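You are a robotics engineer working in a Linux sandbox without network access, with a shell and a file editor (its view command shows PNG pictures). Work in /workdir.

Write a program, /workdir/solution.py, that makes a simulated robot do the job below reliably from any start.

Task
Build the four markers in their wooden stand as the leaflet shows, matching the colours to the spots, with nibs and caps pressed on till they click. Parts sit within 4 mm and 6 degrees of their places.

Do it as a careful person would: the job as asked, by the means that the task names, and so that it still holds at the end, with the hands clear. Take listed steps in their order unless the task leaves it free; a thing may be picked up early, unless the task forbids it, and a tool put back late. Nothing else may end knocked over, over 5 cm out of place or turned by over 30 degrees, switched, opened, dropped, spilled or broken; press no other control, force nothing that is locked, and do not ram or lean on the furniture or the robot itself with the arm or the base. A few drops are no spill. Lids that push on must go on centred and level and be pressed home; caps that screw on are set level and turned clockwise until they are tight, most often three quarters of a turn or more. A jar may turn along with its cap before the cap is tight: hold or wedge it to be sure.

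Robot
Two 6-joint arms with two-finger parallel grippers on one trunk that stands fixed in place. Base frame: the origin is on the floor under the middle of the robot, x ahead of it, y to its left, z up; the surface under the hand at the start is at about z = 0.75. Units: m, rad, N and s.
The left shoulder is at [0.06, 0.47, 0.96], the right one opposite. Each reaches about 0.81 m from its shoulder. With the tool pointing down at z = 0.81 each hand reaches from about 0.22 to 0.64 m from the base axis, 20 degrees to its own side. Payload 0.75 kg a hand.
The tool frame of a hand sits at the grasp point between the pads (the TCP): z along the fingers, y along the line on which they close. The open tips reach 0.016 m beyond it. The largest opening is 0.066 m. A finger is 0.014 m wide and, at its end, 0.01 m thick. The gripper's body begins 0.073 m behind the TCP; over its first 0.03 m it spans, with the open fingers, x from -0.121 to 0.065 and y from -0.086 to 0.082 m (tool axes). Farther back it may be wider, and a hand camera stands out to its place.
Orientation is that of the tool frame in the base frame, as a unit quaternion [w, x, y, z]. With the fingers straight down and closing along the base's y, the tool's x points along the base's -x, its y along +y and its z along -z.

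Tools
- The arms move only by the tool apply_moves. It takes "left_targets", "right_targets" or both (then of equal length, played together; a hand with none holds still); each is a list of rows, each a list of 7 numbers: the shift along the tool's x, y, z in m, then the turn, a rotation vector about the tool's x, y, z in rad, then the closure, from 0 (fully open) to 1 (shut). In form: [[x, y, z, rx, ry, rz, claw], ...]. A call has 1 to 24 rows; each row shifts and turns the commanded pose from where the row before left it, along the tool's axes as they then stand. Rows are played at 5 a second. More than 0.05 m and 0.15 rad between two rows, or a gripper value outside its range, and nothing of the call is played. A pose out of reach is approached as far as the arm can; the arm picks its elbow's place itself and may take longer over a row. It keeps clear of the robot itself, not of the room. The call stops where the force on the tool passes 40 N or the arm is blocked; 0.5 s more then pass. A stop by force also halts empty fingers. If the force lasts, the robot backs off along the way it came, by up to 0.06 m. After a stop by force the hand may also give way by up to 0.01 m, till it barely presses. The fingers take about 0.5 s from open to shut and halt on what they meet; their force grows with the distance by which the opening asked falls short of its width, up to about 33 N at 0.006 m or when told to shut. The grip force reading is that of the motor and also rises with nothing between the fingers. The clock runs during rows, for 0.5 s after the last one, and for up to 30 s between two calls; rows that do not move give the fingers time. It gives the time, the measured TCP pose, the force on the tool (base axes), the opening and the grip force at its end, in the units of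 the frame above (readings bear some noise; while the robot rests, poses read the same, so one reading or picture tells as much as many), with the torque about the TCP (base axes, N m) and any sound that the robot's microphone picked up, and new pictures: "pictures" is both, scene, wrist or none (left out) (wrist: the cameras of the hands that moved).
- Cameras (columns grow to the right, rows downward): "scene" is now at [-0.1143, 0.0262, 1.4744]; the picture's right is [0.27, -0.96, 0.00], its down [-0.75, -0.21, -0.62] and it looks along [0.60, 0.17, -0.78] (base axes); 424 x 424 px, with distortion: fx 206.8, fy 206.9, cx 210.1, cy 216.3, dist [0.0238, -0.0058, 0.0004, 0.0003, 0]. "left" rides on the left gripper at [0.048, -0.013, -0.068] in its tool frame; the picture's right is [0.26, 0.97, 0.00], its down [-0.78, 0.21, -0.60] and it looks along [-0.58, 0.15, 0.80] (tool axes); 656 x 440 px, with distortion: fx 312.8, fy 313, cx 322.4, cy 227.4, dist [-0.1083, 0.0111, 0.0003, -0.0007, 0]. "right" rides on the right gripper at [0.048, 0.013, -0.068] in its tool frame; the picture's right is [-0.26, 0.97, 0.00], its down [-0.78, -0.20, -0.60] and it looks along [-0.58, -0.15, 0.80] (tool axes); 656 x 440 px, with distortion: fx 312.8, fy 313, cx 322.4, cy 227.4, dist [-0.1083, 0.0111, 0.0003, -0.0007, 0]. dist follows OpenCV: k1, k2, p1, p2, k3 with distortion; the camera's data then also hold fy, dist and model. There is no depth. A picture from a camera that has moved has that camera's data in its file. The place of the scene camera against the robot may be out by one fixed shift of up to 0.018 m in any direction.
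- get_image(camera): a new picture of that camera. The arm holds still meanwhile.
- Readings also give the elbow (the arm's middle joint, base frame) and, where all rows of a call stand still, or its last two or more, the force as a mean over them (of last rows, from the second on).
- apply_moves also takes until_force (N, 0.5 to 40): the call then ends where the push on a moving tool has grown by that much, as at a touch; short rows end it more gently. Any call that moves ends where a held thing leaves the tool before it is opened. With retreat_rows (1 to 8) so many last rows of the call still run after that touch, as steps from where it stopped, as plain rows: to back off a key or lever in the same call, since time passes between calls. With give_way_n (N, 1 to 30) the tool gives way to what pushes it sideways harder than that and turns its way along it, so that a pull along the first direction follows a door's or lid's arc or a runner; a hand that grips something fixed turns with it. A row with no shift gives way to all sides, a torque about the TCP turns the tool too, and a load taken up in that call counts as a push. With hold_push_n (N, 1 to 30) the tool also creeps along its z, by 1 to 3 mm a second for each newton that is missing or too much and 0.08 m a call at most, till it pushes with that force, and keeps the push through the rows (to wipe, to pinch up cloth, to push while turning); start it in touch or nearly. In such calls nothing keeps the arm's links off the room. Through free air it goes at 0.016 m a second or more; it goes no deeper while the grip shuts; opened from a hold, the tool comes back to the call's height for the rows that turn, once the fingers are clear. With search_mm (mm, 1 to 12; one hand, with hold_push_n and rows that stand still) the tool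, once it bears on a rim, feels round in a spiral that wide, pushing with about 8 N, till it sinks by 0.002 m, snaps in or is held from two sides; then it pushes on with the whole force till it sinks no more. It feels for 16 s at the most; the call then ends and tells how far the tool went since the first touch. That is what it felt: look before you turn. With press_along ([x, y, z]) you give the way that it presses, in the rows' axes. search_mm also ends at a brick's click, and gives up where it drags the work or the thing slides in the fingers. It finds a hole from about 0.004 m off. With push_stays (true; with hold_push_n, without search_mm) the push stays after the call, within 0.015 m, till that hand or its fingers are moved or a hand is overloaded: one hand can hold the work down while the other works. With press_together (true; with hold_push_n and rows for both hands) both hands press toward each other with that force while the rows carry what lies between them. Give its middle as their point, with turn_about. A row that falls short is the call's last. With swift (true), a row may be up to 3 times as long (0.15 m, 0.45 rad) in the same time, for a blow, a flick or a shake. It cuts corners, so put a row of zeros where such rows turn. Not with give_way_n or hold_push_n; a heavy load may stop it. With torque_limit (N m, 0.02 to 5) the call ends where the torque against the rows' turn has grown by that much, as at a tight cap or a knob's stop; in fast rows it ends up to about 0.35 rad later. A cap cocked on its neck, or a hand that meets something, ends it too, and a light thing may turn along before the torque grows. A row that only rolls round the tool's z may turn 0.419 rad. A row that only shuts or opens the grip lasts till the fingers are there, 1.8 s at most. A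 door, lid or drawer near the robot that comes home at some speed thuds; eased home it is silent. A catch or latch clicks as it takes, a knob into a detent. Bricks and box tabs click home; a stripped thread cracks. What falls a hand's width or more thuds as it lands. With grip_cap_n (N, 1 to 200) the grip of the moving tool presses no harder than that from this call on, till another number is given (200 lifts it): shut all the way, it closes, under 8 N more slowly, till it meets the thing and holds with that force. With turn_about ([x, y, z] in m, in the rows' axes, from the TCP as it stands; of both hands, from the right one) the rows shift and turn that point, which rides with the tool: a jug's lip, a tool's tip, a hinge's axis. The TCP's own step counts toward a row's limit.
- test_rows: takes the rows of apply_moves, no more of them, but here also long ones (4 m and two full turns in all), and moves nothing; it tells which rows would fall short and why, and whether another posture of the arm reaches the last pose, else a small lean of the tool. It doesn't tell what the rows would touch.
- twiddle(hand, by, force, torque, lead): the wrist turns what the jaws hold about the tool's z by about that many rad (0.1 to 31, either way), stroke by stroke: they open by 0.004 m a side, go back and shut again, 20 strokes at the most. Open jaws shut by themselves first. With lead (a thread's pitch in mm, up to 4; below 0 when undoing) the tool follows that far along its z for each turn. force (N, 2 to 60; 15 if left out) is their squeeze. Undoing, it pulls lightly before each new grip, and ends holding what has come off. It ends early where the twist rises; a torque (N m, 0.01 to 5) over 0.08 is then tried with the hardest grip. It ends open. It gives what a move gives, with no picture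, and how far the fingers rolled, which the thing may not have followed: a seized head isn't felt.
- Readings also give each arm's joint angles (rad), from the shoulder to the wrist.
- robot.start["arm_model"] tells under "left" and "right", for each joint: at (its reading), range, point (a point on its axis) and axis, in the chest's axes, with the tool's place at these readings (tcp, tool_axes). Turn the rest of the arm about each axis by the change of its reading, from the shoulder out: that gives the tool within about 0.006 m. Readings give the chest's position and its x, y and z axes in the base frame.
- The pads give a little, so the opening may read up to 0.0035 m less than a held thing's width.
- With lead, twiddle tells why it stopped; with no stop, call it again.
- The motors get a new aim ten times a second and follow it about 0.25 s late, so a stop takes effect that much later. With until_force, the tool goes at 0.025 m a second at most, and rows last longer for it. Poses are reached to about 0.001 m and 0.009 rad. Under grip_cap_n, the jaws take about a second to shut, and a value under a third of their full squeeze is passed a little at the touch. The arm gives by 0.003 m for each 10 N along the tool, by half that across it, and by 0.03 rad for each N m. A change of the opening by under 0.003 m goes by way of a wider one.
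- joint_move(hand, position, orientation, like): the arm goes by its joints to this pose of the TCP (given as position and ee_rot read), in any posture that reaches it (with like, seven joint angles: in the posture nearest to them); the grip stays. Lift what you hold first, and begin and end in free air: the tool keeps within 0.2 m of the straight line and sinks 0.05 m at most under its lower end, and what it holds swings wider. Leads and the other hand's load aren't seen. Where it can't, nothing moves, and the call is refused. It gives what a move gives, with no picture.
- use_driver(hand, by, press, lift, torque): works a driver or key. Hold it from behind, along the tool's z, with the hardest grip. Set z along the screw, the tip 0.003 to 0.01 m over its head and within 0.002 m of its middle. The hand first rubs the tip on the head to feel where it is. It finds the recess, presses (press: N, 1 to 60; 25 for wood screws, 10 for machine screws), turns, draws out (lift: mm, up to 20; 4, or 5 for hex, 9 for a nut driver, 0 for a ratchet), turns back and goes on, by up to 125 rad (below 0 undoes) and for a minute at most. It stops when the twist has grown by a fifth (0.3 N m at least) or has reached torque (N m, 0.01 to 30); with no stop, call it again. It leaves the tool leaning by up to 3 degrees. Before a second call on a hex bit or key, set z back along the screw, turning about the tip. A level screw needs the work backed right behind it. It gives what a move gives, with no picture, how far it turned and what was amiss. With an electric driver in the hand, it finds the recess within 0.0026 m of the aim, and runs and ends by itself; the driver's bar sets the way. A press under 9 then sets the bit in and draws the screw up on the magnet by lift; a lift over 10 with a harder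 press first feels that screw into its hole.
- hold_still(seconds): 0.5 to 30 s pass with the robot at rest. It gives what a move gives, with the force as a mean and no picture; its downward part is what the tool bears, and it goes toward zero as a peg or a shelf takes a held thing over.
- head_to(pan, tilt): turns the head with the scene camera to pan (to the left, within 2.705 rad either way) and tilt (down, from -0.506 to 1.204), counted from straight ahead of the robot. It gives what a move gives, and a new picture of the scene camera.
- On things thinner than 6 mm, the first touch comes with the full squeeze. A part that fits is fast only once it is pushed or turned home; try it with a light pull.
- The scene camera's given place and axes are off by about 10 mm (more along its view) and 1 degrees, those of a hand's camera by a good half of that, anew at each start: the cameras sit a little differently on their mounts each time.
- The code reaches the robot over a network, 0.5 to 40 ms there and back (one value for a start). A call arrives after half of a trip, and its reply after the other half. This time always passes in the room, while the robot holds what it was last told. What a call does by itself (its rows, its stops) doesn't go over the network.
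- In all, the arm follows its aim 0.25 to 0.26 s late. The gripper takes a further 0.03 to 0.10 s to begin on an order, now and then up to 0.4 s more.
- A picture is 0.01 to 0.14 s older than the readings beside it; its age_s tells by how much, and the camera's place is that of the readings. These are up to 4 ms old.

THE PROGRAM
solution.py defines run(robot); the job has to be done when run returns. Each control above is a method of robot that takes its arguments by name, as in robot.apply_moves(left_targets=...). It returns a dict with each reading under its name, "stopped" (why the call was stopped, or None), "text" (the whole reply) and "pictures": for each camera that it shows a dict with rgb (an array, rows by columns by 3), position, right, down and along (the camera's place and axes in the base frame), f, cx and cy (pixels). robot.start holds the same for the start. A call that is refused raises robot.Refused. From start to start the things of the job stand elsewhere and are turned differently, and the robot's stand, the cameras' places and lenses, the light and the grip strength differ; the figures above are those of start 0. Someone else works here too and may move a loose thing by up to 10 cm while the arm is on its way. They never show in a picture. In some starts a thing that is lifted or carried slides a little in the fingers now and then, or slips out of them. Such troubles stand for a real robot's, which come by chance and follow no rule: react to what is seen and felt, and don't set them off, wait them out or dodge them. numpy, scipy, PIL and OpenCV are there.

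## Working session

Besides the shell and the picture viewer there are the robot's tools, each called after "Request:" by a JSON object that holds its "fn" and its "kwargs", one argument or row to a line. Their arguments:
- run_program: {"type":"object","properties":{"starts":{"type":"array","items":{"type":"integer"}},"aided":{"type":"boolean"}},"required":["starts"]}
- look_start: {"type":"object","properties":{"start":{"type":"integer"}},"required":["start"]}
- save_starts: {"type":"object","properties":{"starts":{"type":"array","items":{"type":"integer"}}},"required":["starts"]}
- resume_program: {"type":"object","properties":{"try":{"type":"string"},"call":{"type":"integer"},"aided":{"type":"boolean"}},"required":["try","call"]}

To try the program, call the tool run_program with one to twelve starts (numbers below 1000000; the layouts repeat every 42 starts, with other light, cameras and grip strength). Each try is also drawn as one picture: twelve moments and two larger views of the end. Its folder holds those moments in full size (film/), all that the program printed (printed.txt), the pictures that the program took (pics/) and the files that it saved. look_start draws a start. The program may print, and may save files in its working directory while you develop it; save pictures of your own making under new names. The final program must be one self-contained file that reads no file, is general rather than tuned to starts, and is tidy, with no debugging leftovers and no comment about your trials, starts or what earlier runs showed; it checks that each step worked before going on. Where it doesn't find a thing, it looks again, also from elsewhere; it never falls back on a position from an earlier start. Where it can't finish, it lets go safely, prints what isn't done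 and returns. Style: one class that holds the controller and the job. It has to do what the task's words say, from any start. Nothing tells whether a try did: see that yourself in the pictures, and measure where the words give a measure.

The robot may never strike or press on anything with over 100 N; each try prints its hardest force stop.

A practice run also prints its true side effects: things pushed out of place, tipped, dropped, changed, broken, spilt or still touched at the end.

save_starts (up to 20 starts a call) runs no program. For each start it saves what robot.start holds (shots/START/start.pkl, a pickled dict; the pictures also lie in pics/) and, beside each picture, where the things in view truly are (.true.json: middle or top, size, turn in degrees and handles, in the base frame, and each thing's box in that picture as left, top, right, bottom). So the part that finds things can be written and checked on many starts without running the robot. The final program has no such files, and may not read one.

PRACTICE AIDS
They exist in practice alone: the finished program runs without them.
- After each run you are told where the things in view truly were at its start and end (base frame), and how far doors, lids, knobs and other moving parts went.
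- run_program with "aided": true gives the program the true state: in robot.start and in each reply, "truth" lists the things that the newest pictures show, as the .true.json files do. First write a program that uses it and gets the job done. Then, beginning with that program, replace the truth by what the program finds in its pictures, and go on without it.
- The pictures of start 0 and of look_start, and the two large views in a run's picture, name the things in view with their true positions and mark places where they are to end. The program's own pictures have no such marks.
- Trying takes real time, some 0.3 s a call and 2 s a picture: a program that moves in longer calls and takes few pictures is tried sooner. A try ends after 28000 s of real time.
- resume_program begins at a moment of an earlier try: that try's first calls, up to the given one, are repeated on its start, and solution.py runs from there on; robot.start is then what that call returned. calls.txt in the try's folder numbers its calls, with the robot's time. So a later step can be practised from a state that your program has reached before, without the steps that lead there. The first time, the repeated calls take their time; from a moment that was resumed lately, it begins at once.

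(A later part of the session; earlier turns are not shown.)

```bash
cd /workdir; cat src/a_head.py src/b_filter.py
```

```text
"""Builds the four markers of the kit in their wooden stand.

One Kalman filter holds the errors of both arms and their cameras and the pose of every thing of
the kit. It is fed by fitting the outlines of the things to the pictures of the hand cameras.
The arms are steered joint by joint, allowing for their sag and play.
"""
from functools import cache
from itertools import permutations, product
from types import SimpleNamespace

import cv2
import numpy as np
from numpy.linalg import inv, norm, solve
from scipy.spatial.transform import Rotation

MM, DEG = 1e-3, np.pi / 180
TABLE = 0.75
UP = np.array([0.0, 0.0, 1.0])


class Record(SimpleNamespace):
    """Named values; records are the same only if they are one and the same."""
    __eq__, __ne__, __hash__ = object.__eq__, object.__ne__, object.__hash__


# ---------------------------------------------------------------------------------- rigid motions


def turn(vector):
    return cv2.Rodrigues(np.array(vector, float))[0]


def pose(position=(0, 0, 0), axes=np.eye(3)):
    T = np.eye(4)
    T[:3, :3], T[:3, 3] = axes, position
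    return T


def motion(step):
    """The pose made by a shift and a rotation vector."""
    return pose(step[:3], turn(step[3:]))


def step_between(A, B):
    """Shift and rotation vector from pose A to pose B, in the axes of A."""
    T = inv(A) @ B
    return np.r_[T[:3, 3], Rotation.from_matrix(T[:3, :3]).as_rotvec()]


def upright(position=(0, 0, 0), yaw=0.0):
    return pose(position, turn(UP * yaw))


def raised(T, height):
    return pose(UP * height) @ T


def yaw_of(T):
    return np.arctan2(T[1, 0] - T[0, 1], T[0, 0] + T[1, 1])


def apply(T, points):
    """Points in the base of one pose, or of each of a stack of poses."""
    moved = np.asarray(points) @ np.swapaxes(T[..., :3, :3], -1, -2)
    return moved + (T[:3, 3] if T.ndim == 2 else T[..., None, :3, 3])


def adjoint(T):
    R = T[:3, :3]
    return np.block([[R, np.cross(T[:3, 3], R.T).T], [np.zeros((3, 3)), R]])


def tool_axes(yaw, tilt):
    """Fingers down, swung forward by tilt with the camera below them, then turned by yaw."""
    return turn(UP * yaw) @ turn([0, np.pi - tilt, 0])


def ramp(x, zero, one):
    return np.clip((x - zero) / (one - zero), 0, 1)


# --------------------------------------------------------------------------------------- the arms

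SHOULDER = {"left": np.array([0.06, 0.47, 0.96]), "right": np.array([0.06, -0.47, 0.96])}
JOINT_SIGNS = {"left": np.array([-1, 1, 1, -1, 1, -1]), "right": np.ones(6)}
CAMERA_MOUNT = {"left": [0.0474, -0.0127, -0.0682, -0.5438, -0.4179, 1.2641],
                "right": [0.0474, 0.0127, -0.0682, -0.4481, -0.5825, 1.7593]}
JOINT_RANGE = np.array([[-3.05, -1.81, 0.035, -3.05, -1.83, -3.05],
                        [3.05, 1.22, 3.1, 3.05, 2.19, 3.05]])
JOINT_AXES = np.eye(3)[[2, 1, 1, 2, 1, 2]]
UPPER_ARM, FOREARM, HAND = np.array([0.06, 0, 0.3]), 0.3, 0.1997
FULL_OPENING = 0.066
DRIFT = np.array([1.2, 1.2, 1.5, 2, 2, 2]) * 1e-3


def chain(side, q):
    """The tool's pose, each joint's axis and a point on it, and the weight's lever about it."""
    R, place, axes, points = np.eye(3), SHOULDER[side], [], []
    for axis, angle, link in zip(JOINT_AXES, q, (0 * UP, UPPER_ARM, FOREARM * UP, 0 * UP, 0 * UP, HAND * UP)):
        R = R @ turn(axis * angle)
        axes.append(R @ axis)
        points.append(place)
        place = place + R @ link
    axes, points = np.array(axes), np.array(points)
    masses = ((1.2, points[2], 2), (1.0, points[3], 3), (0.9, place - 0.1 * R[:, 2] - 0.01 * R[:, 0], 6))
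    load = sum(kg * np.sum(np.cross(UP, at - points) * axes, 1) * (np.arange(6) < joints)
               for kg, at, joints in masses)
    return Record(T=pose(place, R), axes=axes, points=points, load=load)


def joints_for(side, T, near=np.zeros(6)):
    """The joint angles for tool poses, in the wrist posture closest to near; NaN out of reach."""
    x, y, z = np.moveaxis(T[..., :3, 3] - HAND * T[..., :3, 2] - SHOULDER[side], -1, 0)
    upper, kink = norm(UPPER_ARM), np.arctan2(UPPER_ARM[0], UPPER_ARM[2])
    cosine = (x * x + y * y + z * z - upper ** 2 - FOREARM ** 2) / (2 * upper * FOREARM)
    elbow, waist = np.arccos(np.where(abs(cosine) < 1, cosine, np.nan)), np.arctan2(y, x)
    lean = np.arctan2(np.hypot(x, y), z) - np.arctan2(FOREARM * np.sin(elbow), upper + FOREARM * cosine)
    sin, cos, sin0, cos0 = np.sin(lean + elbow), np.cos(lean + elbow), np.sin(waist), np.cos(waist)
    forearm = np.stack([cos * cos0, cos * sin0, -sin, -sin0, cos0, 0 * sin, sin * cos0, sin * sin0, cos], -1)
    M = np.moveaxis(forearm.reshape(*T.shape[:-2], 3, 3) @ T[..., :3, :3], (-2, -1), (0, 1))
    one, other = (np.stack([waist, lean - kink, elbow + kink, np.arctan2(s * M[1, 2], s * M[0, 2]),
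                            s * np.arccos(np.clip(M[2, 2], -1, 1)), np.arctan2(s * M[2, 1], -s * M[2, 0])], -1)
                  for s in (1, -1))
    return np.where((norm(one - near, axis=-1) <= norm(other - near, axis=-1))[..., None], one, other)


def joint_lag(load, heading):
    """How far each joint comes to rest beyond its command: sag by weight, less friction."""
    sag = np.array([0, 1.5, 0, 0, -1, 0]) + np.array([0, 22, 8, 100, 75, 0]) * load
    friction = np.array([2.7, 7.5, 5.5, 4, 4, 5.5]) + np.array([0, 12, 3.5, 25, 25, 0]) * abs(load)
    return (sag - heading * friction) * 1e-3


# ----------------------------------------------------------------------------------------- shapes

ORANGE, PURPLE, GREEN, BLUE, VIVID, WOOD, DARK, WHITE, OWN = range(9)
COLOUR_NAMES = ("orange", "purple", "green", "blue")
AROUND = np.array([[np.cos(a), np.sin(a)] for a in (np.arange(32) + 0.5) * np.pi / 16])


def ring(z, half_x, half_y=None, corner=None):
    """A rounded rectangle at height z, or a circle."""
    half_y, corner = half_y or half_x, corner or half_x
    outline = np.sign(AROUND) * [half_x - corner, half_y - corner] + 1.002 * corner * AROUND
    return np.c_[outline, np.full(len(AROUND), z)]


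def edge_samples(start, end, normals, colours):
    """Rows of point, direction, the normals and colours of the faces on both sides, and length."""
    length = norm(end - start)
    count = int(np.ceil(length / (3 * MM)))
    return [[*(start + (k + 0.5) / count * (end - start)), *(end - start) / length,
             *normals[0], *normals[1], *colours, length / count] for k in range(count)]


def loft(*levels):
    """A shape through outlines in mm, each given with the colour of the faces above it."""
    V = np.array([outline for outline, _ in levels], float) * MM
    colours = [levels[0][1]] + [colour for _, colour in levels]
    before = np.roll(V, 1, axis=1)
    sides = np.cross((V - before)[1:] + (V - before)[:-1], np.diff(V + before, axis=0))
    sides /= norm(sides, axis=2, keepdims=True)
    flat = np.tile(UP, (1, V.shape[1], 1))
    N = np.concatenate([-flat, sides, flat])
    edges, solids = [], []
    for k, outline in enumerate(V):
        tall = k + 1 < len(V) and V[k + 1, 0, 2] - outline[0, 2] > 1.5 * MM
        for j, corner in enumerate(outline):
            edges += edge_samples(before[k, j], corner, N[k:k + 2, j], colours[k:k + 2])
            if tall:
                edges += edge_samples(V[k + 1, j], corner, N[k + 1, [j, (j + 1) % len(outline)]],
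                                      2 * [colours[k + 1]])
        if tall:
            walls = np.c_[sides[k], np.sum(sides[k] * outline, 1)][::1 if len(outline) < 8 else 2]
            solids.append(np.vstack([walls, [*UP, V[k + 1, 0, 2]], [*-UP, -outline[0, 2]]]))
    low, high = V.min((0, 1)), V.max((0, 1))
    return Record(edges=np.array(edges), solids=solids, middle=(low + high) / 2, radius=norm(high - low) / 2)


def wooden_block(half_x, half_y, height):
    return loft((ring(0, half_x, half_y, 3.3), WOOD), (ring(height - 0.4, half_x, half_y, 3.3), WOOD),
                (ring(height, half_x - 0.4, half_y - 0.4, 2.9), WOOD))


def stand_shape():
    shape = wooden_block(110, 37.5, 36)
    for spot in SPOTS:
        rim = ring(0.1, 8.95) * MM + spot
        for start, end in zip(np.roll(rim, 1, axis=0), rim):
            shape.edges = np.vstack([shape.edges, edge_samples(start, end, (UP, UP), (WOOD, VIVID))])
    return shape


def finger_shape(sign):
    """A finger with its tip on y = 0; only the flanks near the tip are exact enough to be fitted."""
    levels = []
    for z, back, front, inner, outer in FINGER_SECTIONS:
        corners = np.array([[front, inner, z], [front, outer, z], [back, outer, z], [back, inner, z]])
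        levels.append(((corners * [1, sign, 1])[::sign], DARK))
    shape = loft(*levels)
    shape.edges = shape.edges[shape.edges[:, 2] > -18 * MM]
    return shape


def palm_shape():
    return loft((ring(-260, 38, 38, 10), DARK), (ring(-140, 38, 38, 10), DARK),
                (ring(-140, 95, 87, 60) - [27, 0, 0], DARK), (ring(-73, 95, 87, 60) - [27, 0, 0], DARK))


FINGER_SECTIONS = ((-68, -28, 30, 4, 26), (-48, -26, 32, 4.5, 26), (-34, -20, 17.5, 4.7, 23),
                   (-19, -14.0, 14.0, 3.25, 16.3), (15, -2.0, 7.9, 0, 1.5))
SPOTS = np.array([[x, -21.5, 36] for x in (-81, -27, 27, 81)]) * MM
HOLES = np.array([[x, 8, 36] for x in (-81, -27, 27, 81)]) * MM
RACK_COLUMNS = np.array([-75, -25, 25, 75]) * MM
RACK_ROWS = {"cap": (-60 * MM, 20 * MM), "nib": (0, 20 * MM), "cartridge": (60 * MM, 5 * MM)}
SHAPES = {
    "stand": stand_shape(),
    "rack": wooden_block(79.8, 94.8, 24.7),
    "leaflet": loft((ring(0, 2, 213, 1), WHITE), (ring(312, 2, 213, 1), WHITE)),
    "barrel": loft((ring(0, 9.4, 9.4, 3.1), OWN), (ring(0.5, 9.9, 9.9, 3.6), OWN),
                   (ring(51.8, 9.9, 9.9, 3.6), WHITE), (ring(66, 9.9, 9.9, 3.6), OWN),
                   (ring(79.8, 9.9, 9.9, 3.6), OWN), (ring(79.8, 7.35), OWN), (ring(87, 7.35), OWN),
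                   (ring(88, 6.35), OWN)),
    "cartridge": loft((ring(0, 3), OWN), (ring(1.9, 4.9), OWN), (ring(92.1, 4.9), OWN), (ring(94, 3), OWN)),
    "nib": loft((ring(0, 10.05), DARK), (ring(25.7, 10.05), DARK), (ring(25.7, 6.3), DARK), (ring(36, 6.3), DARK),
                (ring(44.2, 2.9), WHITE), (ring(49, 2.5), WHITE), (ring(54, 0.6), WHITE)),
    "cap": loft((ring(0, 9.9), OWN), (ring(36, 9.9), OWN), (ring(38, 7.9), OWN)),
}

LENGTH = {"barrel": 88 * MM, "cartridge": 94 * MM, "nib": 54 * MM, "cap": 38 * MM}
RADIUS = {"barrel": 10 * MM, "cartridge": 5 * MM, "nib": 10 * MM, "cap": 10 * MM}
COLOUR_BAND = {"barrel": 52 * MM, "cartridge": 94 * MM, "nib": 36 * MM, "cap": 38 * MM}


def probes(kind):
    """Points of a thing with the colour that they should show (weight > 0) or should not."""
    if kind == "stand":
        rows = [(*spot, VIVID, 4) for spot in SPOTS]
        rows += [(x * MM, y * MM, 36 * MM, WOOD, 1) for x in (-102, -54, 0, 54, 102) for y in (-25, 0, 25)]
        rows += [(x * MM, y * MM, 0, WOOD, -1) for x, y in product((-130, 0, 130), (-60, 0, 60)) if x or y]
    elif kind == "leaflet":
        rows = [(0, y * MM, z * MM, WHITE, 1) for y in range(-200, 201, 40) for z in (14, 24)]
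        rows += [(0, y * MM, z * MM, WHITE, -1) for y in range(-200, 201, 40) for z in (-4, -14)]
        rows += [(0, sign * y * MM, z * MM, WHITE, weight) for sign in (-1, 1) for z in (20, 60)
                 for y, weight in ((180, 1), (205, 1), (222, -1), (245, -1))]
    elif kind == "rack":
        rows = [(RACK_ROWS[part][0], y, z * MM, colour, 3) for y in RACK_COLUMNS for part, z, colour in
                (("cap", 48, VIVID), ("nib", 42, DARK), ("cartridge", 65, VIVID))]
        rows += [(x * MM, y * MM, 25 * MM, WOOD, 1) for x in (-70, -30, 30) for y in (-50, 0, 50)]
    else:
        band, wide = COLOUR_BAND[kind], RADIUS[kind] + 7 * MM
        rows = [(0, 0, z, OWN, 2) for z in np.linspace(0.12, 0.88, 5) * band]
        rows += [(x, 0, z, OWN, -1) for x in (-wide, wide) for z in (0.2 * band, 0.8 * band)]
        rows += {"barrel": [(0, 0, 59 * MM, WHITE, 2), (0, 0, 75 * MM, OWN, 2)],
                 "nib": [(0, 0, 48 * MM, WHITE, 2)]}.get(kind, [])
    return np.array(rows)


def laid(kind, middle, yaw):
    """The pose of a part that lies with its middle at a point."""
    return upright(middle, yaw) @ motion([0, 0, 0, np.pi / 2, 0, 0]) @ pose(-LENGTH[kind] / 2 * UP)


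def top_of(part):
    return max(apply(part.T, [0 * UP, LENGTH[part.kind] * UP])[:, 2]) + RADIUS[part.kind] * (abs(part.T[2, 2]) < 0.5)


def name_of(thing):
    return f"{COLOUR_NAMES[thing.colour]} {thing.kind}" if thing.colour < VIVID else thing.kind


def seat_pose(seat):
    return seat.parent.T @ seat.base if seat.parent else seat.base


def part_balls(kind):
    radius = RADIUS[kind]
    return np.array([(0, 0, z, radius) for z in np.linspace(radius, LENGTH[kind] - radius, 7)])


@cache
def gripper_balls(side, opening):
    """Balls (x, y, z, radius) in the tool's frame that cover the hand."""
    sections, balls = np.array(FINGER_SECTIONS, float), []
    for z in (11, 5, -2, -10, -19, -30, -42, -55):
        back, front, inner, outer = (np.interp(z, sections[:, 0], sections[:, k]) for k in range(1, 5))
        radius = max(5, (outer - inner) / 2)
        balls += [(x, sign * (opening / MM / 2 + inner + radius), z, radius)
                  for x in (back + radius, (back + front) / 2, front - radius) for sign in (1, -1)]
    camera_y = -14 if side == "left" else 14
    balls += [(52, camera_y, -76, 16), (32, camera_y, -84, 10)]
    balls += [(x, y, -93, 20) for x in (-8, 8) for y in range(-66, 67, 22)]
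    balls += [(x, y, -116, 19) for x in (-104, -86) for y in (-8, 8)] + [(-55, 0, -118, 18)]
    balls += [(0, 0, z, 36) for z in (-130, -165, -200)]
    return np.array(balls) * MM


# --------------------------------------------------------------------------------------- pictures


def make_view(picture):
    """A picture with its lens and, for each pixel, how well it fits each colour."""
    image = cv2.GaussianBlur(picture["rgb"].astype(np.float32) / 255, (0, 0), 0.6)
    hue, sat, val = cv2.split(cv2.cvtColor(image, cv2.COLOR_RGB2HSV))

    def near(centre, width):
        return ramp(abs((hue - centre + 180) % 360 - 180), width + 8, width) * ramp(val, 0.08, 0.16)

    # The mat is a paler blue than the blue parts, and bright light washes all colours out.
    bluish = (near(208, 16) > 0.5) & (sat > 0.08) & (val > 0.45)
    mat = np.median(sat[bluish]) if bluish.sum() > 8000 else 0.25
    rich = sat + 0.08 * ramp(val, 0.9, 1)
    shaded = 0.4 * near(270, 65) * ramp(val, 0.5, 0.4)
    maps = [near(20, 13) * ramp(rich + np.clip(27 - hue, -9, 6) / 60, 0.45, 0.55),
            np.maximum(near(297, 36) * ramp(rich, 0.2, 0.3), shaded), near(96, 24) * ramp(rich, 0.3, 0.42),
            np.maximum(near(219, 14) * ramp(sat, mat + 0.08, mat + 0.18), shaded)]
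    maps += [np.max(maps, 0), near(40, 20) * ramp(rich, 0.08, 0.16) * ramp(sat, 0.65, 0.55),
             ramp(val, 0.62, 0.45) * ramp(sat * val, 0.18, 0.11), ramp(sat, 0.35, 0.18) * ramp(val, 0.35, 0.5)]
    lens = np.array([[picture["f"], 0, picture["cx"]], [0, picture["fy"], picture["cy"]], [0, 0, 1]])
< truncated lines 320-324 >
...n in the camera's axes."""
    x, y = np.moveaxis(points[..., :2] / np.maximum(points[..., 2:], MM), -1, 0)
    r2 = np.minimum(x * x + y * y, 3.5)
    k1, k2, p1, p2, k3 = view.dist
    gain = 1 + r2 * (k1 + r2 * (k2 + r2 * k3))
    bent = np.stack([x * gain + 2 * p1 * x * y + p2 * (r2 + 2 * x * x),
                     y * gain + 2 * p2 * x * y + p1 * (r2 + 2 * y * y)], -1)
    return bent * np.diag(view.lens)[:2] + view.lens[:2, 2]


def in_picture(view, pixels):
    return np.all((pixels > 4) & (pixels < np.array(view.image.shape[1::-1]) - 5), axis=-1)


def on_level(view, eye, pixels, z):
    """Where the rays of the pixels from the camera pose eye meet the height z."""
    flat = cv2.undistortPoints(np.array(pixels, float).reshape(-1, 1, 2), view.lens, view.dist)[:, 0]
    rays = np.c_[flat, np.ones(len(flat))] @ eye[:3, :3].T
    return eye[:3, 3] + rays * ((z - eye[2, 3]) / np.minimum(rays[:, 2:], -0.01))


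def sample(image, pixels):
    return cv2.remap(image, pixels.astype(np.float32), None, cv2.INTER_LINEAR, borderMode=cv2.BORDER_REPLICATE)


def blobs(view, colour):
    """The pixels of each patch of a colour."""
    _, labels, stats, _ = cv2.connectedComponentsWithStats((view.maps[colour] > 0.5).astype(np.uint8))
    patches = []
    for label, (x, y, width, height, area) in enumerate(stats):
        if label and area >= 15:
            patches.append(np.argwhere(labels[y:y + height, x:x + width] == label)[:, ::-1] + [x, y])
    return patches


def hidden(eye, points, things):
    """Which points the things hide from the place eye."""
    covered = np.zeros(len(points), bool)
    rays = points - eye
    for thing in things:
        middle = apply(thing.T, thing.shape.middle) - eye
        along = np.clip(rays @ middle / np.sum(rays * rays, 1), 0, 1)
        close = np.flatnonzero(~covered & (norm(along[:, None] * rays - middle, axis=1) < thing.shape.radius))
        if not len(close):
            continue
        start, ways = (eye - thing.T[:3, 3]) @ thing.T[:3, :3], rays[close] @ thing.T[:3, :3]
        for walls in thing.shape.solids:
            rate = ways @ walls[:, :3].T + 1e-12
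            reach = (walls[:, 3] - 0.4 * MM - walls[:, :3] @ start) / rate
            enter = np.where(rate < 0, reach, 0).max(1, initial=0)
            covered[close] |= enter < np.where(rate > 0, reach, 1).min(1, initial=1)
    return covered


def visible_edges(view, eye, thing, things):
    """The outline of a thing as the camera at pose eye should see it."""
    E, seen = thing.shape.edges, inv(eye) @ thing.T
    sight = inv(seen)[:3, 3] - E[:, :3]
    sight /= norm(sight, axis=1, keepdims=True)
    first, second = np.sum(sight * E[:, 6:9], 1), np.sum(sight * E[:, 9:12], 1)
    rim = (first > 0) != (second > 0)
    border = (first > 0.1) & (second > 0.1) & (E[:, 12] != E[:, 13])
    flipped = np.where(rim, second > 0, np.isin(E[:, 13], (OWN, VIVID)) | (E[:, 12] == WHITE))
    keep = np.flatnonzero(rim | border)
    points = apply(seen, E[keep, :3])
    keep = keep[(points[:, 2] > 0.5 * norm(points[:, :2], axis=1)) & in_picture(view, project(view, points))]
    keep = keep[~hidden(eye[:3, 3], apply(thing.T, E[keep, :3]), things)]
    E, flipped = E[keep], flipped[keep]
    pixels = project(view, apply(seen, E[:, :3]))
    tangents = (project(view, apply(seen, E[:, :3] + 1e-4 * E[:, 3:6])) - pixels) * 1e4
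    scale = norm(tangents, axis=1) + 1e-9
    colours = np.where(flipped, E[:, 13], E[:, 12]).astype(int)
    return Record(points=E[:, :3], pixels=pixels, length=scale * E[:, 14],
                  normals=tangents[:, ::-1] * [1, -1] * (np.where(flipped, -1, 1) / scale)[:, None],
                  colours=np.where(colours == OWN, thing.colour, colours))


def find_edges(view, edges, reach):
    """Adds, for each outline point, the four best steps of colour across it within reach pixels."""
    offsets = np.arange(-reach - 3, reach + 3.1, 0.5)
    across = edges.pixels[:, None] + offsets[:, None] * edges.normals[:, None]
    along = (edges.normals[:, ::-1] * [1, -1])[:, None]
    profile = sum(sample(view.image, across + k * along) for k in (-1, 0, 1)) / 3
    slope = norm(profile[:, 2:] - profile[:, :-2], axis=2)
    fit = np.zeros(across.shape[:2])
    for colour in set(edges.colours):
        fit[edges.colours == colour] = sample(view.maps[colour], across[edges.colours == colour])
    before, peak, after = slope[:, 4:-6], slope[:, 5:-5], slope[:, 6:-4]
    score = (((peak >= before) & (peak > after)) * peak ** 2 / (peak ** 2 + 0.04 ** 2)
             * (0.03 + 0.97 * fit[:, 2:-10]) * (1 - 0.85 * fit[:, 10:-2]))
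    where = offsets[6:-6] + np.clip(0.25 * (before - after) / np.minimum(before - 2 * peak + after, -1e-9), -1, 1)
    best = np.argsort(-score, axis=1)[:, :4]
    edges.found, edges.score = np.take_along_axis(where, best, 1), np.take_along_axis(score, best, 1)


def edge_errors(view, seen, edges, blur):
    """Distance to the found edges, its weight, and its change with a step of the thing."""
    points = apply(seen, edges.points)
    pixels = project(view, points)
    gain = np.stack([np.sum((project(view, points + 1e-5 * axis) - pixels) * edges.normals, 1) * 1e5
                     for axis in seen[:3, :3].T], 1)
    errors = edges.found - np.sum((pixels - edges.pixels) * edges.normals, 1)[:, None]
    weights = edges.score * np.exp(-0.5 * (errors / blur) ** 2)
    total = weights.sum(1)
    return (np.sum(weights * errors, 1) / (total + 1e-9), total / (total + 0.1),
            np.c_[gain, np.cross(edges.points, gain)])


GOOD_FIT, SURE_FIT = 0.5, 0.62


def spread(shift, tilt, lift=None, spin=None):
    """Standard deviations of a pose, from mm and degrees."""
    return np.r_[np.array([shift, shift, shift if lift is None else lift]) * MM,
                 np.array([tilt, tilt, tilt if spin is None else spin]) * DEG]


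# How exactly parts sit in their seats.
IN_RACK, IN_STAND, ON_BARREL = spread(0.4, 0.6, 0.1, 0), spread(0.4, 0.15, 0.3, 1), spread(0.2, 0.1, 0.4, 0)

# Ways to hold a part: tilt of the fingers against its axis in degrees, then height on the part and
# distance beyond the TCP in mm.
GRIPS = {
    "barrel": [*product((60, 70, 80, 90), (46, 58, 69), [8]), *product((20, 35, 50), [69], [2])],
    "cartridge": [*product((15, 25, 35, 45, 55), (70, 84), [2]), *product((60, 75, 90), [66], [13])],
    "nib": [*product((15, 25, 35, 45, 55), [23], [2]), *product((60, 75), [17], [8])],
    "cap": [*product((15, 25, 35, 45, 55), [25], [2]), *product((60, 75), [22], [8])],
}
DROPS = {"barrel": (0, 8, 16), "cartridge": (18, 28, 42), "nib": (0,), "cap": (0,)}
LIFT = {"barrel": 45 * MM, "cartridge": 30 * MM, "nib": 25 * MM, "cap": 25 * MM}
# Height of each part's lower end in a finished marker, and of the first thing that it can meet.
SEATS = {"barrel": (8 * MM, 36 * MM), "cartridge": (8 * MM, 88 * MM), "nib": (80 * MM, 102 * MM),
         "cap": (105.7 * MM, 134 * MM)}


class Setback(Exception):
    """A step that did not work out."""


class MarkerBuilder:
    def __init__(self, robot):
        self.robot = robot
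        self.state, self.covariance = np.zeros(0), np.zeros((0, 0))
        self.frames, self.parts = [], []
        self.stand = self.rack = self.tray = self.leaflet = self.hole_colours = None
        self.clicks = 0
        self.arms = [self.add_arm(side) for side in SHOULDER]
        self.read(robot.start)

    # ---------------------------------------------------------------------------------- the filter

    def add_slots(self, deviations):
        slots = len(self.state) + np.arange(len(deviations))
        self.state = np.pad(self.state, (0, len(slots)))
        self.covariance = np.pad(self.covariance, (0, len(slots)))
        self.covariance[slots, slots] = np.square(deviations)
        return slots

    def add_frame(self, kind, parent, base, deviations, shape=None, colour=VIVID):
        frame = Record(kind=kind, parent=parent, base=base, slots=self.add_slots(deviations), T=None,
                       shape=shape, colour=colour, lost=False, seen=None)
        self.frames.append(frame)
        return frame

    def add_arm(self, side):
        arm = Record(kind="arm", side=side, parent=None, shape=None, held=None, T=None, q=np.zeros(6),
                     command=None, heading=np.zeros(6), trim=np.zeros((2, 6)), opening=FULL_OPENING,
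                     offsets=self.add_slots([0.02, 0.015, 0.015, 0.04, 0.04, 0.06]),
                     flex=self.add_slots([0, 0.006, 0.012, 0.05, 0.05, 0]), drift=self.add_slots(DRIFT))
        self.frames.append(arm)
        arm.camera = self.add_frame("camera", arm, motion(CAMERA_MOUNT[side]), spread(3.6, 0.3, 6, 0.4))
        arm.fingers = [self.add_frame("finger", arm, pose(), spread(0.15, 0.1), finger_shape(sign), DARK)
                       for sign in (1, -1)]
        arm.palm = self.add_frame("palm", arm, pose(), np.zeros(6), palm_shape())
        return arm

    def joint_error(self, arm, load):
        """True joint angles less their readings."""
        return self.state[arm.offsets] + self.state[arm.flex] * load + self.state[arm.drift]

    def refresh(self):
        """Works out every frame's pose T in the base frame."""
        def locate(frame):
            if frame.T is None:
                frame.T = frame.base @ motion(self.state[frame.slots])
                if frame.parent:
                    frame.T = locate(frame.parent) @ frame.T
            return frame.T

        for frame in self.frames:
            frame.T = None
        for arm in self.arms:
            arm.chain = chain(arm.side, arm.q + self.joint_error(arm, arm.load))
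            arm.T = arm.chain.T
        for frame in self.frames:
            locate(frame)

    def sensitivity(self, frame):
        """The twist of a frame, about the base's origin, for each entry of the state."""
        if frame is None:
            return np.zeros((6, len(self.state)))
        J = self.sensitivity(frame.parent)
        if frame.kind == "arm":
            screws = np.c_[np.cross(frame.chain.points, frame.chain.axes), frame.chain.axes].T
            J[:, frame.offsets], J[:, frame.drift], J[:, frame.flex] = screws, screws, screws * frame.load
        else:
            J[:, frame.slots] = adjoint(frame.T)
        return J

    def relative_sensitivity(self, frame, other):
        return adjoint(inv(frame.T)) @ (self.sensitivity(frame) - self.sensitivity(other))

    def absorb(self, H, information):
        """Shrinks the covariance by a measurement that the state has already followed."""
        PH = self.covariance @ H.T
        self.covariance -= PH @ solve(np.eye(len(H)) + information @ H @ PH, information) @ PH.T
        self.covariance = (self.covariance + self.covariance.T) / 2
        for frame in self.frames:
            if frame.kind != "arm":
                frame.base = frame.base @ motion(self.state[frame.slots])
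                self.state[frame.slots] = 0

    def loosen(self, thing, deviations, axes=None):
        """Allows for a thing having moved, along its own axes or the given ones."""
        M = np.eye(6) if axes is None else np.kron(np.eye(2), thing.T[:3, :3].T @ axes)
        self.covariance[np.ix_(thing.slots, thing.slots)] += M @ np.diag(np.square(deviations)) @ M.T

    def put(self, thing, parent, base, deviations, axes=None):
        """Forgets where a thing was and sets it anew on a parent frame."""
        thing.parent, thing.base, thing.lost = parent, base, False
        self.covariance[thing.slots, :] = self.covariance[:, thing.slots] = 0
        self.refresh()
        self.loosen(thing, deviations, axes)

    def read(self, reply):
        """Takes in the readings; the errors that no model explains fade as a joint travels."""
        self.clicks += any(word in str(reply.get("heard")) for word in ("snap", "click"))
        for arm in self.arms:
            q = np.delete(reply[arm.side + "_joint angles"], 2) * JOINT_SIGNS[arm.side]
            kept = np.exp(-abs(q - arm.q) / 0.3 - 0.1 * (abs(q - arm.q) > 1e-3))
            self.state[arm.drift] *= kept
            self.covariance[arm.drift, :] *= kept[:, None]
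            self.covariance[:, arm.drift] *= kept
            self.covariance[arm.drift, arm.drift] += (1 - kept ** 2) * DRIFT ** 2
            arm.q, arm.load, arm.width = q, chain(arm.side, q).load, reply[arm.side + "_width"]
            for finger, sign in zip(arm.fingers, (1, -1)):
                finger.base[1, 3] += sign * (arm.width - getattr(finger, "width", 0)) / 2
                finger.width = arm.width
        self.refresh()

    # -------------------------------------------------------------------------------------- seeing

    def solids(self):
        return [frame for frame in self.frames if frame.shape and not frame.lost]

    def match(self, view, thing, least=GOOD_FIT):
        """Fits a thing's outline to a picture and keeps the fit if it is good enough.

        Returns the share of the outline that was found, or None if too little of it is in view.
        """
        camera, before = view.camera, self.state.copy()
        screens = [solid for solid in self.solids() if solid is not camera.parent.palm]
        blur, share = None, None
        while blur is None or blur > 0.8:
            edges = visible_edges(view, camera.T, thing, screens)
            if edges.length.sum() < 40:
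                share = None
                break
            H = self.relative_sensitivity(thing, camera)
            PH = self.covariance @ H.T
            S = H @ PH
            if blur is None:
                edges.found = edges.score = np.zeros((len(edges.points), 1))
                J = edge_errors(view, inv(camera.T) @ thing.T, edges, 1)[2]
                blur = np.clip(3 * np.sqrt(np.percentile(np.sum(J @ S * J, 1), 85)), 3, 26)
            blur = max(blur / 2, 0.8)
            find_edges(view, edges, int(2.5 * blur) + 2)
            for _ in range(3):
                error, weight, J = edge_errors(view, inv(camera.T) @ thing.T, edges, blur)
                share = np.average(weight, weights=edges.length)
                weight = weight * np.minimum(edges.length / 6, 1) / blur ** 2
                # The outline may look wider or narrower as a whole, and no model is exact.
                common = J.T @ weight / (weight.sum() + 1 / 0.25 ** 2)
                A = J.T @ (J * weight[:, None]) - np.outer(common, J.T @ weight)
                b = J.T @ (weight * error) - common * (weight @ error)
                damping = inv(np.eye(6) + A * spread(0.1, 0.05) ** 2)
                A, b = damping @ A, damping @ b
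                dual = solve(np.eye(6) + A @ S, b + A @ H @ (self.state - before))
                self.state = before + PH @ dual
                self.refresh()
        if share is not None and dual @ S @ dual > 30:
            share = 0.0
        if share is not None and share >= least:
            self.absorb(H, A)
        else:
            self.state = before
            self.refresh()
        return share
```

```bash
cd /workdir; sed -n 315,328p src/a_head.py; cat src/c_see.py; cat src/d_move.py
```

```text
            np.maximum(near(297, 36) * ramp(rich, 0.2, 0.3), shaded), near(96, 24) * ramp(rich, 0.3, 0.42),
            np.maximum(near(219, 14) * ramp(sat, mat + 0.08, mat + 0.18), shaded)]
    maps += [np.max(maps, 0), near(40, 20) * ramp(rich, 0.08, 0.16) * ramp(sat, 0.65, 0.55),
             ramp(val, 0.62, 0.45) * ramp(sat * val, 0.18, 0.11), ramp(sat, 0.35, 0.18) * ramp(val, 0.35, 0.5)]
    lens = np.array([[picture["f"], 0, picture["cx"]], [0, picture["fy"], picture["cy"]], [0, 0, 1]])
    return Record(image=image, maps=np.array(maps, np.float32), lens=lens, dist=np.array(picture["dist"], float))


def project(view, points):
    """Pixels of points given in the camera's axes."""
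    x, y = np.moveaxis(points[..., :2] / np.maximum(points[..., 2:], MM), -1, 0)
    r2 = np.minimum(x * x + y * y, 3.5)
    k1, k2, p1, p2, k3 = view.dist
    gain = 1 + r2 * (k1 + r2 * (k2 + r2 * k3))
    def picture(self, arm):
        view = make_view(self.robot.get_image(camera=arm.side)["pictures"][arm.side])
        view.camera = arm.camera
        return view

    def unsettle(self, thing, shift, angle):
        """Allows for a slide over the table, or between the pads, by mm and degrees."""
        if thing.parent in self.arms:
            self.loosen(thing, np.array([shift * MM, 0, shift * MM, 0, angle * DEG, 0]), thing.parent.T[:3, :3])
        else:
            self.loosen(thing, spread(shift, 0, 0, angle), np.eye(3))

    def follow(self, view, thing):
        """Like match, but tries again with more leeway; False if the thing is not there."""
        share = self.match(view, thing)
        if share is None or share >= GOOD_FIT:
            return share and True
        if thing is not self.rack and thing.parent in (None, *self.arms):
            covariance = self.covariance.copy()
            self.unsettle(thing, 8, 8)
            if (self.match(view, thing, SURE_FIT) or 0) >= SURE_FIT:
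                return True
            self.covariance = covariance
        return False if share < 0.3 else None

    def look(self, arm):
        """Takes a picture and corrects all that it shows. Each thing's seen tells the outcome."""
        view = self.picture(arm)
        for thing in (self.rack, self.stand, *self.parts):
            thing.seen = None if thing.lost else self.follow(view, thing)
            if thing is self.stand and thing.seen is False:
                thing.seen = self.find(view, thing)
        view.eye = arm.camera.T
        return view

    def colour_at(self, view, points, colours):
        """How well the places show the colours; not a number where they cannot be seen."""
        local = apply(inv(view.camera.T), points)
        pixels = project(view, local)
        shown = in_picture(view, pixels) & (local[..., 2] > 0)
        shown[shown] = ~hidden(view.camera.T[:3, 3], points[shown], view.camera.parent.fingers)
        columns, rows = np.moveaxis(np.where(shown[..., None], pixels + 0.5, 0).astype(int), -1, 0)
        return np.where(shown, view.maps[colours, rows, columns], np.nan)

    def block_guesses(self, view, marks):
        """Poses of a block that put two of its marks on two coloured patches."""
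        patches = [on_level(view, view.camera.T, patch, TABLE + marks[0, 2])
                   for colour in range(4) for patch in blobs(view, colour)]
        centres = [patch.mean(0) for patch in patches if np.ptp(patch, axis=0).max() < 0.06]
        for (a, b), (m, n) in product(permutations(centres, 2), zip(marks, marks[1:])):
            if abs(norm(b - a) / norm(n - m) - 1) < 0.13:
                T = upright(yaw=np.arctan2(*(b - a)[1::-1]) - np.arctan2(*(n - m)[1::-1]))
                yield pose((a + b) / 2 - apply(T, (m + n) / 2), T[:3, :3])

    def part_guesses(self, view, part):
        """Poses of a part, lying or standing, on each patch of its colour."""
        middle = COLOUR_BAND[part.kind] / 2
        others = [other for other in self.parts if other is not part and not other.lost
                  and other.colour == part.colour]
        for patch in blobs(view, part.colour):
            centre = on_level(view, view.camera.T, patch, TABLE + RADIUS[part.kind] + 8 * MM).mean(0)
            if hidden(view.camera.T[:3, 3], centre[None], others)[0]:
                continue
            for yaw in np.arange(36) * 10 * DEG:
                yield upright(centre, yaw) @ motion([0, 0, 0, np.pi / 2, 0, 0]) @ pose(-middle * UP)
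            centre = on_level(view, view.camera.T, patch, TABLE + middle).mean(0)
            yield pose(centre - middle * UP)

    def find(self, view, thing):
        """Searches a whole picture for a thing. It stays as it was if it is not found."""
        if thing.kind == "stand":
            guesses = self.block_guesses(view, SPOTS)
        elif thing.kind == "rack":
            guesses = self.block_guesses(view, np.array([[RACK_ROWS["cap"][0], y, 45 * MM] for y in RACK_COLUMNS]))
        else:
            guesses = self.part_guesses(view, thing)
        guesses = np.array([T for T in guesses if self.within_kit(T[:3, 3])]).reshape(-1, 4, 4)
        marks = probes(thing.kind)
        colours = np.where(marks[:, 3] == OWN, thing.colour, marks[:, 3]).astype(int)
        fits = self.colour_at(view, apply(guesses, marks[:, :3]), colours)
        scores = np.nansum((2 * fits - 1) * marks[:, 4], 1) / abs(marks[:, 4]).sum()
        kept = thing.parent, thing.base, thing.lost, self.covariance.copy()

        def attempt(k, least):
            lying = guesses[k][2, 2] < 0.5
            self.put(thing, None, guesses[k], spread(6, 1.5, 8, 8) if lying else spread(7, 0.05, 0.2, 4), np.eye(3))
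            return self.match(view, thing, least) or 0

        shown = np.isfinite(fits).mean(1) > 0.85
        likely = [k for k in np.argsort(-scores) if scores[k] > 0.5 and shown[k]][:6]
        if likely:
            best = max(likely, key=lambda k: attempt(k, 2) + 0.3 * scores[k])
            if attempt(best, 0.83 - 0.3 * scores[best]) >= 0.83 - 0.3 * scores[best]:
                return True
        thing.parent, thing.base, thing.lost, self.covariance = kept
        self.refresh()
        return False

    def within_kit(self, point):
        """Other kits lie to both sides, and the leaflet shows pictures of this one."""
        if self.leaflet is None:
            return point[0] < 0.8
        return apply(inv(self.leaflet.T), point)[0] < 0 and -0.25 < point[1] - self.rack.T[1, 3] < 0.7

    def find_leaflet(self, views):
        """The leaflet leans behind the kit: a white board whose foot borders on mat or wood."""
        marks, best = probes("leaflet"), np.array([self.rack.T[0, 3] + 0.15, self.stand.T[1, 3], 0])
        for view in views:
            hsv = cv2.cvtColor(view.image, cv2.COLOR_RGB2HSV)
            view.paper = (1 - 2 * ramp(hsv[..., 1], 0.08, 0.16)) * (hsv[..., 2] > 0.35)
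        for step, counts in (([12 * MM, 30 * MM, 3 * DEG], (9, 7, 4)), ([3 * MM, 8 * MM, 0.8 * DEG], (4, 4, 4))):
            places = best + np.array(list(product(*(range(-n, n + 1) for n in counts)))) * step
            poses = np.array([upright([x, y, TABLE], yaw) for x, y, yaw in places]) @ motion([0, 0, 0, 0, 0.53, 0])
            points, score = apply(poses, marks[:, :3]), 0
            for view in views:
                pixels = project(view, apply(inv(view.eye), points))
                score += (sample(view.paper, pixels) * in_picture(view, pixels)) @ marks[:, 4]
            best = places[np.argmax(score)]
        self.leaflet = self.add_frame("leaflet", None, poses[np.argmax(score)], np.zeros(6), SHAPES["leaflet"])
        self.refresh()

    def read_colours(self, view, places):
        """Which of the four colours each of four places shows, or None if that is not clear."""
        fits = np.array([self.colour_at(view, places, colour) for colour in range(4)])
        order = max(permutations(range(4)), key=lambda order: np.nansum(fits[order, range(4)]))
        return order if np.sum(fits[order, range(4)] > 0.4) >= 3 else None

    # -------------------------------------------------------------------------------------- moving

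    def reading_for(self, arm, T, near):
        """The joint readings at which the tool truly has the pose T."""
        q = joints_for(arm.side, T, near)
        if np.isnan(q).any():
            raise Setback(f"the {arm.side} arm cannot reach there")
        return q - self.joint_error(arm, chain(arm.side, q).load)

    def command_for(self, arm, q):
        """The command that brings the joints to rest at q, coming the way of their heading."""
        return q - joint_lag(chain(arm.side, q).load, arm.heading) - np.where(arm.heading > 0, *arm.trim)

    def play(self, arm, commands, **options):
        """Plays joint commands as rows. Returns the last reply."""
        rows, closure = [], 1 - arm.opening / FULL_OPENING
        for command in commands:
            whole = step_between(chain(arm.side, arm.command).T, chain(arm.side, command).T)
            count = int(max(norm(whole[:3]) / 0.04, norm(whole[3:]) / 0.12)) + 1
            poses = [chain(arm.side, q).T for q in np.linspace(arm.command, command, count + 1)]
            rows += [[*step_between(A, B).tolist(), closure] for A, B in zip(poses, poses[1:])]
            arm.command = command
        for first in range(0, len(rows), 24):
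            reply = self.robot.apply_moves(**{arm.side + "_targets": rows[first:first + 24]}, **options)
            self.check(arm, reply)
        return reply

    def check(self, arm, reply):
        """Reads the reply to a move, and gives up the step if it was stopped or lost its part."""
        self.read(reply)
        if reply["stopped"]:
            arm.command = self.command_for(arm, arm.q)
        if arm.held and arm.width < 2 * RADIUS[arm.held.kind] - 5 * MM:
            part, arm.held = arm.held, None
            self.put(part, None, part.T, np.zeros(6))
            part.lost = True
            raise Setback(f"the {name_of(part)} slipped out")
        if reply["stopped"]:
            raise Setback(reply["stopped"])

    def set_opening(self, arm, opening):
        arm.opening = min(opening, FULL_OPENING)
        return self.play(arm, [arm.command] * 2)

    def drive(self, arm, goal, pace=15 * MM, free=True, **options):
        """Moves the tool straight to goal, pace at a row. In free air it learns from its miss."""
        start, q, command, commands = arm.T, arm.q, arm.command, []
        step, moved = step_between(start, goal), np.zeros(6, bool)
        count = int(max(norm(step[:3]), norm(step[3:]) / 5) / pace) + 1
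        for share in np.arange(1, count + 1) / count:
            aim = self.reading_for(arm, start @ motion(step * share), q)
            moves = abs(aim - q) > 1.1e-3
            turning = moves & (np.sign(aim - q) != arm.heading)
            arm.heading = np.where(moves, np.sign(aim - q), arm.heading)
            if turning.any():
                command = np.where(turning, self.command_for(arm, q), command)
                commands.append(command)
            q, moved = np.where(moves, aim, q), moved | moves
            command = np.where(moves, self.command_for(arm, q), command)
            commands.append(command)
        reply = self.play(arm, commands + [command] * 2, **options)
        if free:
            arm.trim += 0.5 * (arm.q - q) * moved * np.where([arm.heading > 0, arm.heading < 0], 1, 0.4)
        return reply

    def swing(self, arm, q):
        """Moves by the joints to the readings q."""
        arm.heading = np.where(q > arm.q, 1, -1)
        arm.trim[:] = 0
        arm.command = self.command_for(arm, q)
        T = chain(arm.side, arm.command).T
        reply = self.robot.joint_move(
            hand=arm.side, position=T[:3, 3].tolist(),
            orientation=np.roll(Rotation.from_matrix(T[:3, :3]).as_quat(), 1).tolist(),
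            like=np.insert(arm.command * JOINT_SIGNS[arm.side], 2, 0).tolist())
        self.check(arm, reply)

    def above(self, arm, T, level):
        """T lifted to a level and drawn in toward the shoulder as far as the reach requires."""
        T = raised(T, max(level - T[2, 3], 0))
        for _ in range(40):
            if joints_for(arm.side, T)[2] > 0.5:
                break
            inward = (SHOULDER[arm.side] - T[:3, 3] + HAND * T[:3, 2]) * [1, 1, 0]
            T = pose(inward * 5 * MM / norm(inward)) @ T
        return T

    def travel(self, arm, goal):
        """Brings the tool to goal by the lowest way that leads over everything."""
        for level in np.arange(0.88, 1.2, 0.03):
            start, end = self.above(arm, arm.T, level), self.above(arm, goal, level)
            way = np.linspace(joints_for(arm.side, start, arm.q), joints_for(arm.side, end), 13)
            poses = np.array([chain(arm.side, q).T for q in way])
            if self.clearance(self.hand_balls(arm), poses, [arm]).min() > 22 * MM:
                break
        else:
            raise Setback("no free way")
        if norm(step_between(arm.T, start)[:3]) > 4 * MM:
            self.drive(arm, start, 25 * MM)
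        q = self.reading_for(arm, end, way[-1])
        for leg in np.linspace(arm.q, q, 2 + int(abs(q - arm.q).max() / 1.1))[1:]:
            self.swing(arm, leg)
        if norm(step_between(end, goal)[:3]) > 4 * MM:
            self.drive(arm, goal, 20 * MM)

    def other(self, arm):
        return self.arms[arm is self.arms[0]]

    def park(self, arm):
        """Takes an arm out of the way, to its own side."""
        outward = np.sign(SHOULDER[arm.side][1])
        if arm.T[1, 3] * outward < 0.5:
            self.travel(arm, pose([0.3, 0.56 * outward, 1.06], tool_axes(0.3 * outward, 0.2)))

    def rise(self, arm, level, pace=10 * MM):
        if arm.T[2, 3] < level - 2 * MM:
            self.drive(arm, self.above(arm, arm.T, level), pace)

    # ------------------------------------------------------------------------------------ planning

    def hand_balls(self, arm):
        balls = gripper_balls(arm.side, round(arm.opening, 3))
        if arm.held:
            part = part_balls(arm.held.kind)
            balls = np.vstack([balls, np.c_[apply(arm.held.base, part[:, :3]), part[:, 3]]])
        return balls

    def clearance(self, balls, poses, ignore):
        """For each pose, the least gap between the balls and the things on the bench.

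        Fingertips have to come close to whatever lies on the table, so that counts as 3 mm smaller.
        """
        centres, radii = apply(poses, balls[:, :3]), balls[:, 3]
        gaps = centres[..., 2] - TABLE + 3 * MM
        for thing in self.solids():
            if thing in ignore or (thing.parent in ignore and thing.parent in self.arms):
                continue
            offsets = centres - apply(thing.T, thing.shape.middle)
            close = np.einsum("...i,...i", offsets, offsets) < (thing.shape.radius + radii + 25 * MM) ** 2
            local = apply(inv(thing.T), centres[close])
            gap = np.min([(local @ walls[:, :3].T - walls[:, 3]).max(1) for walls in thing.shape.solids], 0)
            gaps[close] = np.minimum(gaps[close], gap + 3 * MM * (thing.parent is None and thing is not self.stand))
        return (gaps - radii).min(-1)

    def merit(self, arm, poses, opening, lift, ignore):
        """How well the arm can work at each pose and up to lift above it: 1 at best."""
        low = joints_for(arm.side, poses)
        Q = np.stack([low, joints_for(arm.side, raised(poses, lift), low)])
        wrist = norm((poses[..., :3, 3] - HAND * poses[..., :3, 2] - SHOULDER[arm.side])[..., :2], axis=-1)
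        elbow, bend = Q[..., 2].min(0), np.min(Q[..., 4] * np.sign(low[..., 4]), 0)
        room = np.minimum(Q - JOINT_RANGE[0], JOINT_RANGE[1] - Q).min((0, -1))
        margin = np.min([(elbow - 0.45) / 0.3, (bend - 0.12) / 0.25, room / 0.15 - 0.5, (wrist - 0.14) / 0.05], 0)
        fit = margin > 0
        gap = self.clearance(gripper_balls(arm.side, round(opening, 3)), poses[fit], ignore)
        margin[fit] = np.minimum(margin[fit], (gap - 2 * MM) / (6 * MM))
        comfort = np.minimum(margin, 1) - 0.08 * abs(low[..., 3]) - 0.15 * ramp(elbow, 1.3, 0.5)
        return np.where(margin > 0, comfort, -np.inf)

    def best_turns(self, arm, part, poses, grip, opening, lift):
        """For a part at each pose, the merit and the angle of the best turn of a grip about its axis."""
        spins = np.arange(0, 360, 90 if part.kind == "barrel" else 15) * DEG
        from_above = np.arctan2(-poses[:, 2, 1], -poses[:, 2, 0])
        if part.kind == "barrel":
            from_above = np.round(from_above / (90 * DEG)) * 90 * DEG
        spins = np.where(poses[:, 2, 2, None] > 0.5, spins, from_above[:, None])
        turns = np.tile(np.eye(4), (*spins.shape, 1, 1))
        turns[..., :3, :3] = Rotation.from_rotvec(spins.reshape(-1, 1) * UP).as_matrix().reshape(*spins.shape, 3, 3)
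        merits = self.merit(arm, poses[:, None] @ turns @ grip, opening, lift, [part, *self.arms])
        return merits.max(1), spins[range(len(poses)), merits.argmax(1)]

    def takings(self, part, sources):
        """Each way to take a part, with its merit and its turn about the part for each source pose."""
        width = 2 * RADIUS[part.kind]
        if sources is None:
            yield part.parent, inv(part.base), [(None, np.ones(1), np.zeros(1))]
            return
        for arm, (tilt, height, depth) in product(self.arms, GRIPS[part.kind]):
            grip = pose(height * MM * UP, tool_axes(0, tilt * DEG)) @ pose([-2 * MM, 0, -depth * MM])
            ways = []
            for room in (16 * MM, 10 * MM, 7 * MM):
                merits, spins = self.best_turns(arm, part, sources, grip, width + room, LIFT[part.kind])
                if merits.max() > -np.inf:
                    ways.append((width + room, merits - 4000 * (room - 16 * MM) ** 2, spins))
                if merits.min() > 0.7:
                    break
            if ways:
                yield arm, grip, ways

    def plan_moves(self, part, seats, sources=None):
        """The best way to bring a part to each seat, or from each of several poses to one seat."""
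        if sources is None and part.parent not in self.arms:
            sources = part.T[None]
        count = len(seats) if len(seats) > 1 or sources is None else len(sources)
        plans = [Record(merit=-np.inf)] * count
        targets, entry = np.array([seat_pose(seat) for seat in seats]), seats[0].entry
        for arm, grip, ways in self.takings(part, sources):
            cost = abs(np.arccos(-grip[2, 2]) / DEG - 25) / 90 if entry else 0
            for drop in seats[0].drops:
                setting, turns = self.best_turns(arm, part, raised(targets, drop), grip,
                                                 2 * RADIUS[part.kind] + 8 * MM, entry + 12 * MM - drop)
                for opening, taking, spins in ways:
                    merits = taking + setting - cost - 8 * drop
                    for k in np.flatnonzero(merits > [plan.merit for plan in plans]):
                        i, j = k % len(spins), k % len(seats)
                        plans[k] = Record(merit=merits[k], part=part, arm=arm, opening=opening, seat=seats[j],
                                          drop=drop, grip=upright(yaw=spins[i]) @ grip,
                                          end=raised(targets[j], drop) @ upright(yaw=turns[j]) @ grip)
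        return plans

    def resting_places(self, part):
        """Groups of places, the safest first, where a part can wait for another grip or hand."""
        if part.kind in RACK_ROWS:
            x, z = RACK_ROWS[part.kind]
            taken = [other.T[:3, 3] for other in self.parts if not other.lost]
            yield [Record(parent=self.rack, base=pose([x, y, z]), entry=24.7 * MM - z, drops=[0], hole=None)
                   for y in RACK_COLUMNS if norm(taken - apply(self.rack.T, [x, y, z]), axis=1).min() > 0.02]
        spots = [np.array([x, y, TABLE]) for x in self.rack.T[0, 3] + np.arange(-0.08, 0.11, 0.03)
                 for y in np.arange(self.rack.T[1, 3], self.tray.T[1, 3] + 0.05, 0.03)]
        yaws = {"barrel": (0, 30, 60), "cartridge": ()}.get(part.kind, [0])
        standing = [upright(spot, yaw * DEG) for spot in spots for yaw in yaws]
        lying = [laid(part.kind, spot + RADIUS[part.kind] * UP, yaw * DEG)
                 for spot in spots for yaw in range(0, 360, 45)]
        for poses in (standing, lying):
            poses = np.reshape(poses, (-1, 4, 4))
            free = self.clearance(part_balls(part.kind), raised(poses, 15 * MM), [part, *self.arms]) > 15 * MM
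            yield [Record(parent=None, base=T, entry=0, drops=[0], hole=None) for T in poses[free]]

    def plan_relay(self, part, seat):
        """The first half of the best way to a seat by way of a resting place."""
        best = Record(merit=-np.inf)
        for places in filter(None, self.resting_places(part)):
            firsts = [plan for plan in self.plan_moves(part, places) if plan.merit > -np.inf]
            sources = np.array([seat_pose(plan.seat) for plan in firsts])
            for first, second in zip(firsts, self.plan_moves(part, [seat], sources) if firsts else []):
                first.merit = min(first.merit, second.merit) + 0.1 * (first.merit + second.merit) - 0.6
                best = max(best, first, key=lambda plan: plan.merit)
            if best.merit > 0:
                break
        return best

    def seat_of(self, kind, hole):
        """Where a part belongs: the frame that bears it, its pose there, and its way in."""
        low, high = SEATS[kind]
        if kind == "barrel":
            parent, base = self.stand, pose([*HOLES[hole, :2], low])
        else:
            parent, base = self.parts[self.hole_colours[hole]], pose(low * UP)
        return Record(parent=parent, base=base, entry=high - low, drops=np.array(DROPS[kind]) * MM, hole=hole)

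    def open_holes(self, kind):
        return [hole for hole in range(4) if not any(part.kind == kind and part.hole == hole for part in self.parts)]

    def next_move(self, kind):
        """The move that is easiest and least in the way of those that are still to come."""
        held = [arm.held for arm in self.arms if arm.held]
        parts = held or [part for part in self.parts if part.kind == kind and part.hole is None and not part.lost]
        pairs = [(part, self.seat_of(kind, hole)) for hole in self.open_holes(kind) for part in parts
                 if part.colour in (DARK, self.hole_colours[hole])]
        plans = [self.plan_moves(part, [seat])[0] for part, seat in pairs if not (held and part.failures % 4 == 3)]
        plans = [plan for plan in plans if plan.merit > -np.inf]
        best = {plan.seat.hole: plan for plan in sorted(plans, key=lambda plan: plan.merit)}.values()

        def blocks(plan, later):
            hand = gripper_balls(later.arm.side, 2 * RADIUS[kind] + 8 * MM)
            centres = apply(seat_pose(plan.seat), part_balls(kind)[:, :3])
            gaps = norm(apply(later.end, hand[:, :3]) - centres[:, None], axis=2) - hand[:, 3] - RADIUS[kind]
            return plan is not later and gaps.min() < 7 * MM

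        options = [(plan.merit - 3 * sum(blocks(plan, later) for later in best), plan)
                   for plan in best if plan.merit > 0.3]
        if not options:
            relays = [self.plan_relay(part, seat) for part, seat in pairs]
            options = [(plan.merit, plan) for plan in (*best, *relays) if plan.merit > -np.inf]
        if not options:
            raise Setback(f"no way to bring a {kind} to its place")
        return max(options, key=lambda option: option[0])[1]

    def viewpoint(self, arm, target, yaw, tilt, distance):
        """The tool's pose at which its camera has a point in the free upper part of its picture."""
        axes, mount = tool_axes(yaw, tilt), np.array(CAMERA_MOUNT[arm.side][:3])
        return pose(target - axes @ (mount + distance * np.array([-0.36, -9 * mount[1], 0.92])), axes)

    def side_view(self, holder, target, low):
        """A pose from which the other hand sees a point while the holder comes down to low."""
        arm = self.other(holder)
        ways = np.array(list(product(np.arange(-120, 121, 10) * DEG, (25 * DEG, 40 * DEG), (0.22, 0.26, 0.3, 0.36))))
        poses = np.array([self.viewpoint(arm, target, *way) for way in ways])
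        balls, shift = self.hand_balls(arm), pose(holder.T[:3, 3] - low[:3, 3])
        gaps = np.minimum(self.clearance(balls, poses, [arm]), self.clearance(balls, shift @ poses, [arm]))
        across = abs(np.sin(ways[:, 0] - np.arctan2(low[1, 2], low[0, 2])))
        merits = self.merit(arm, poses, FULL_OPENING, 0, self.arms) + across - 4 * ways[:, 2] + 0.5 * ways[:, 1]
        merits[gaps < 30 * MM] = -np.inf
        return poses[merits.argmax()] if merits.max() > -np.inf else None
```

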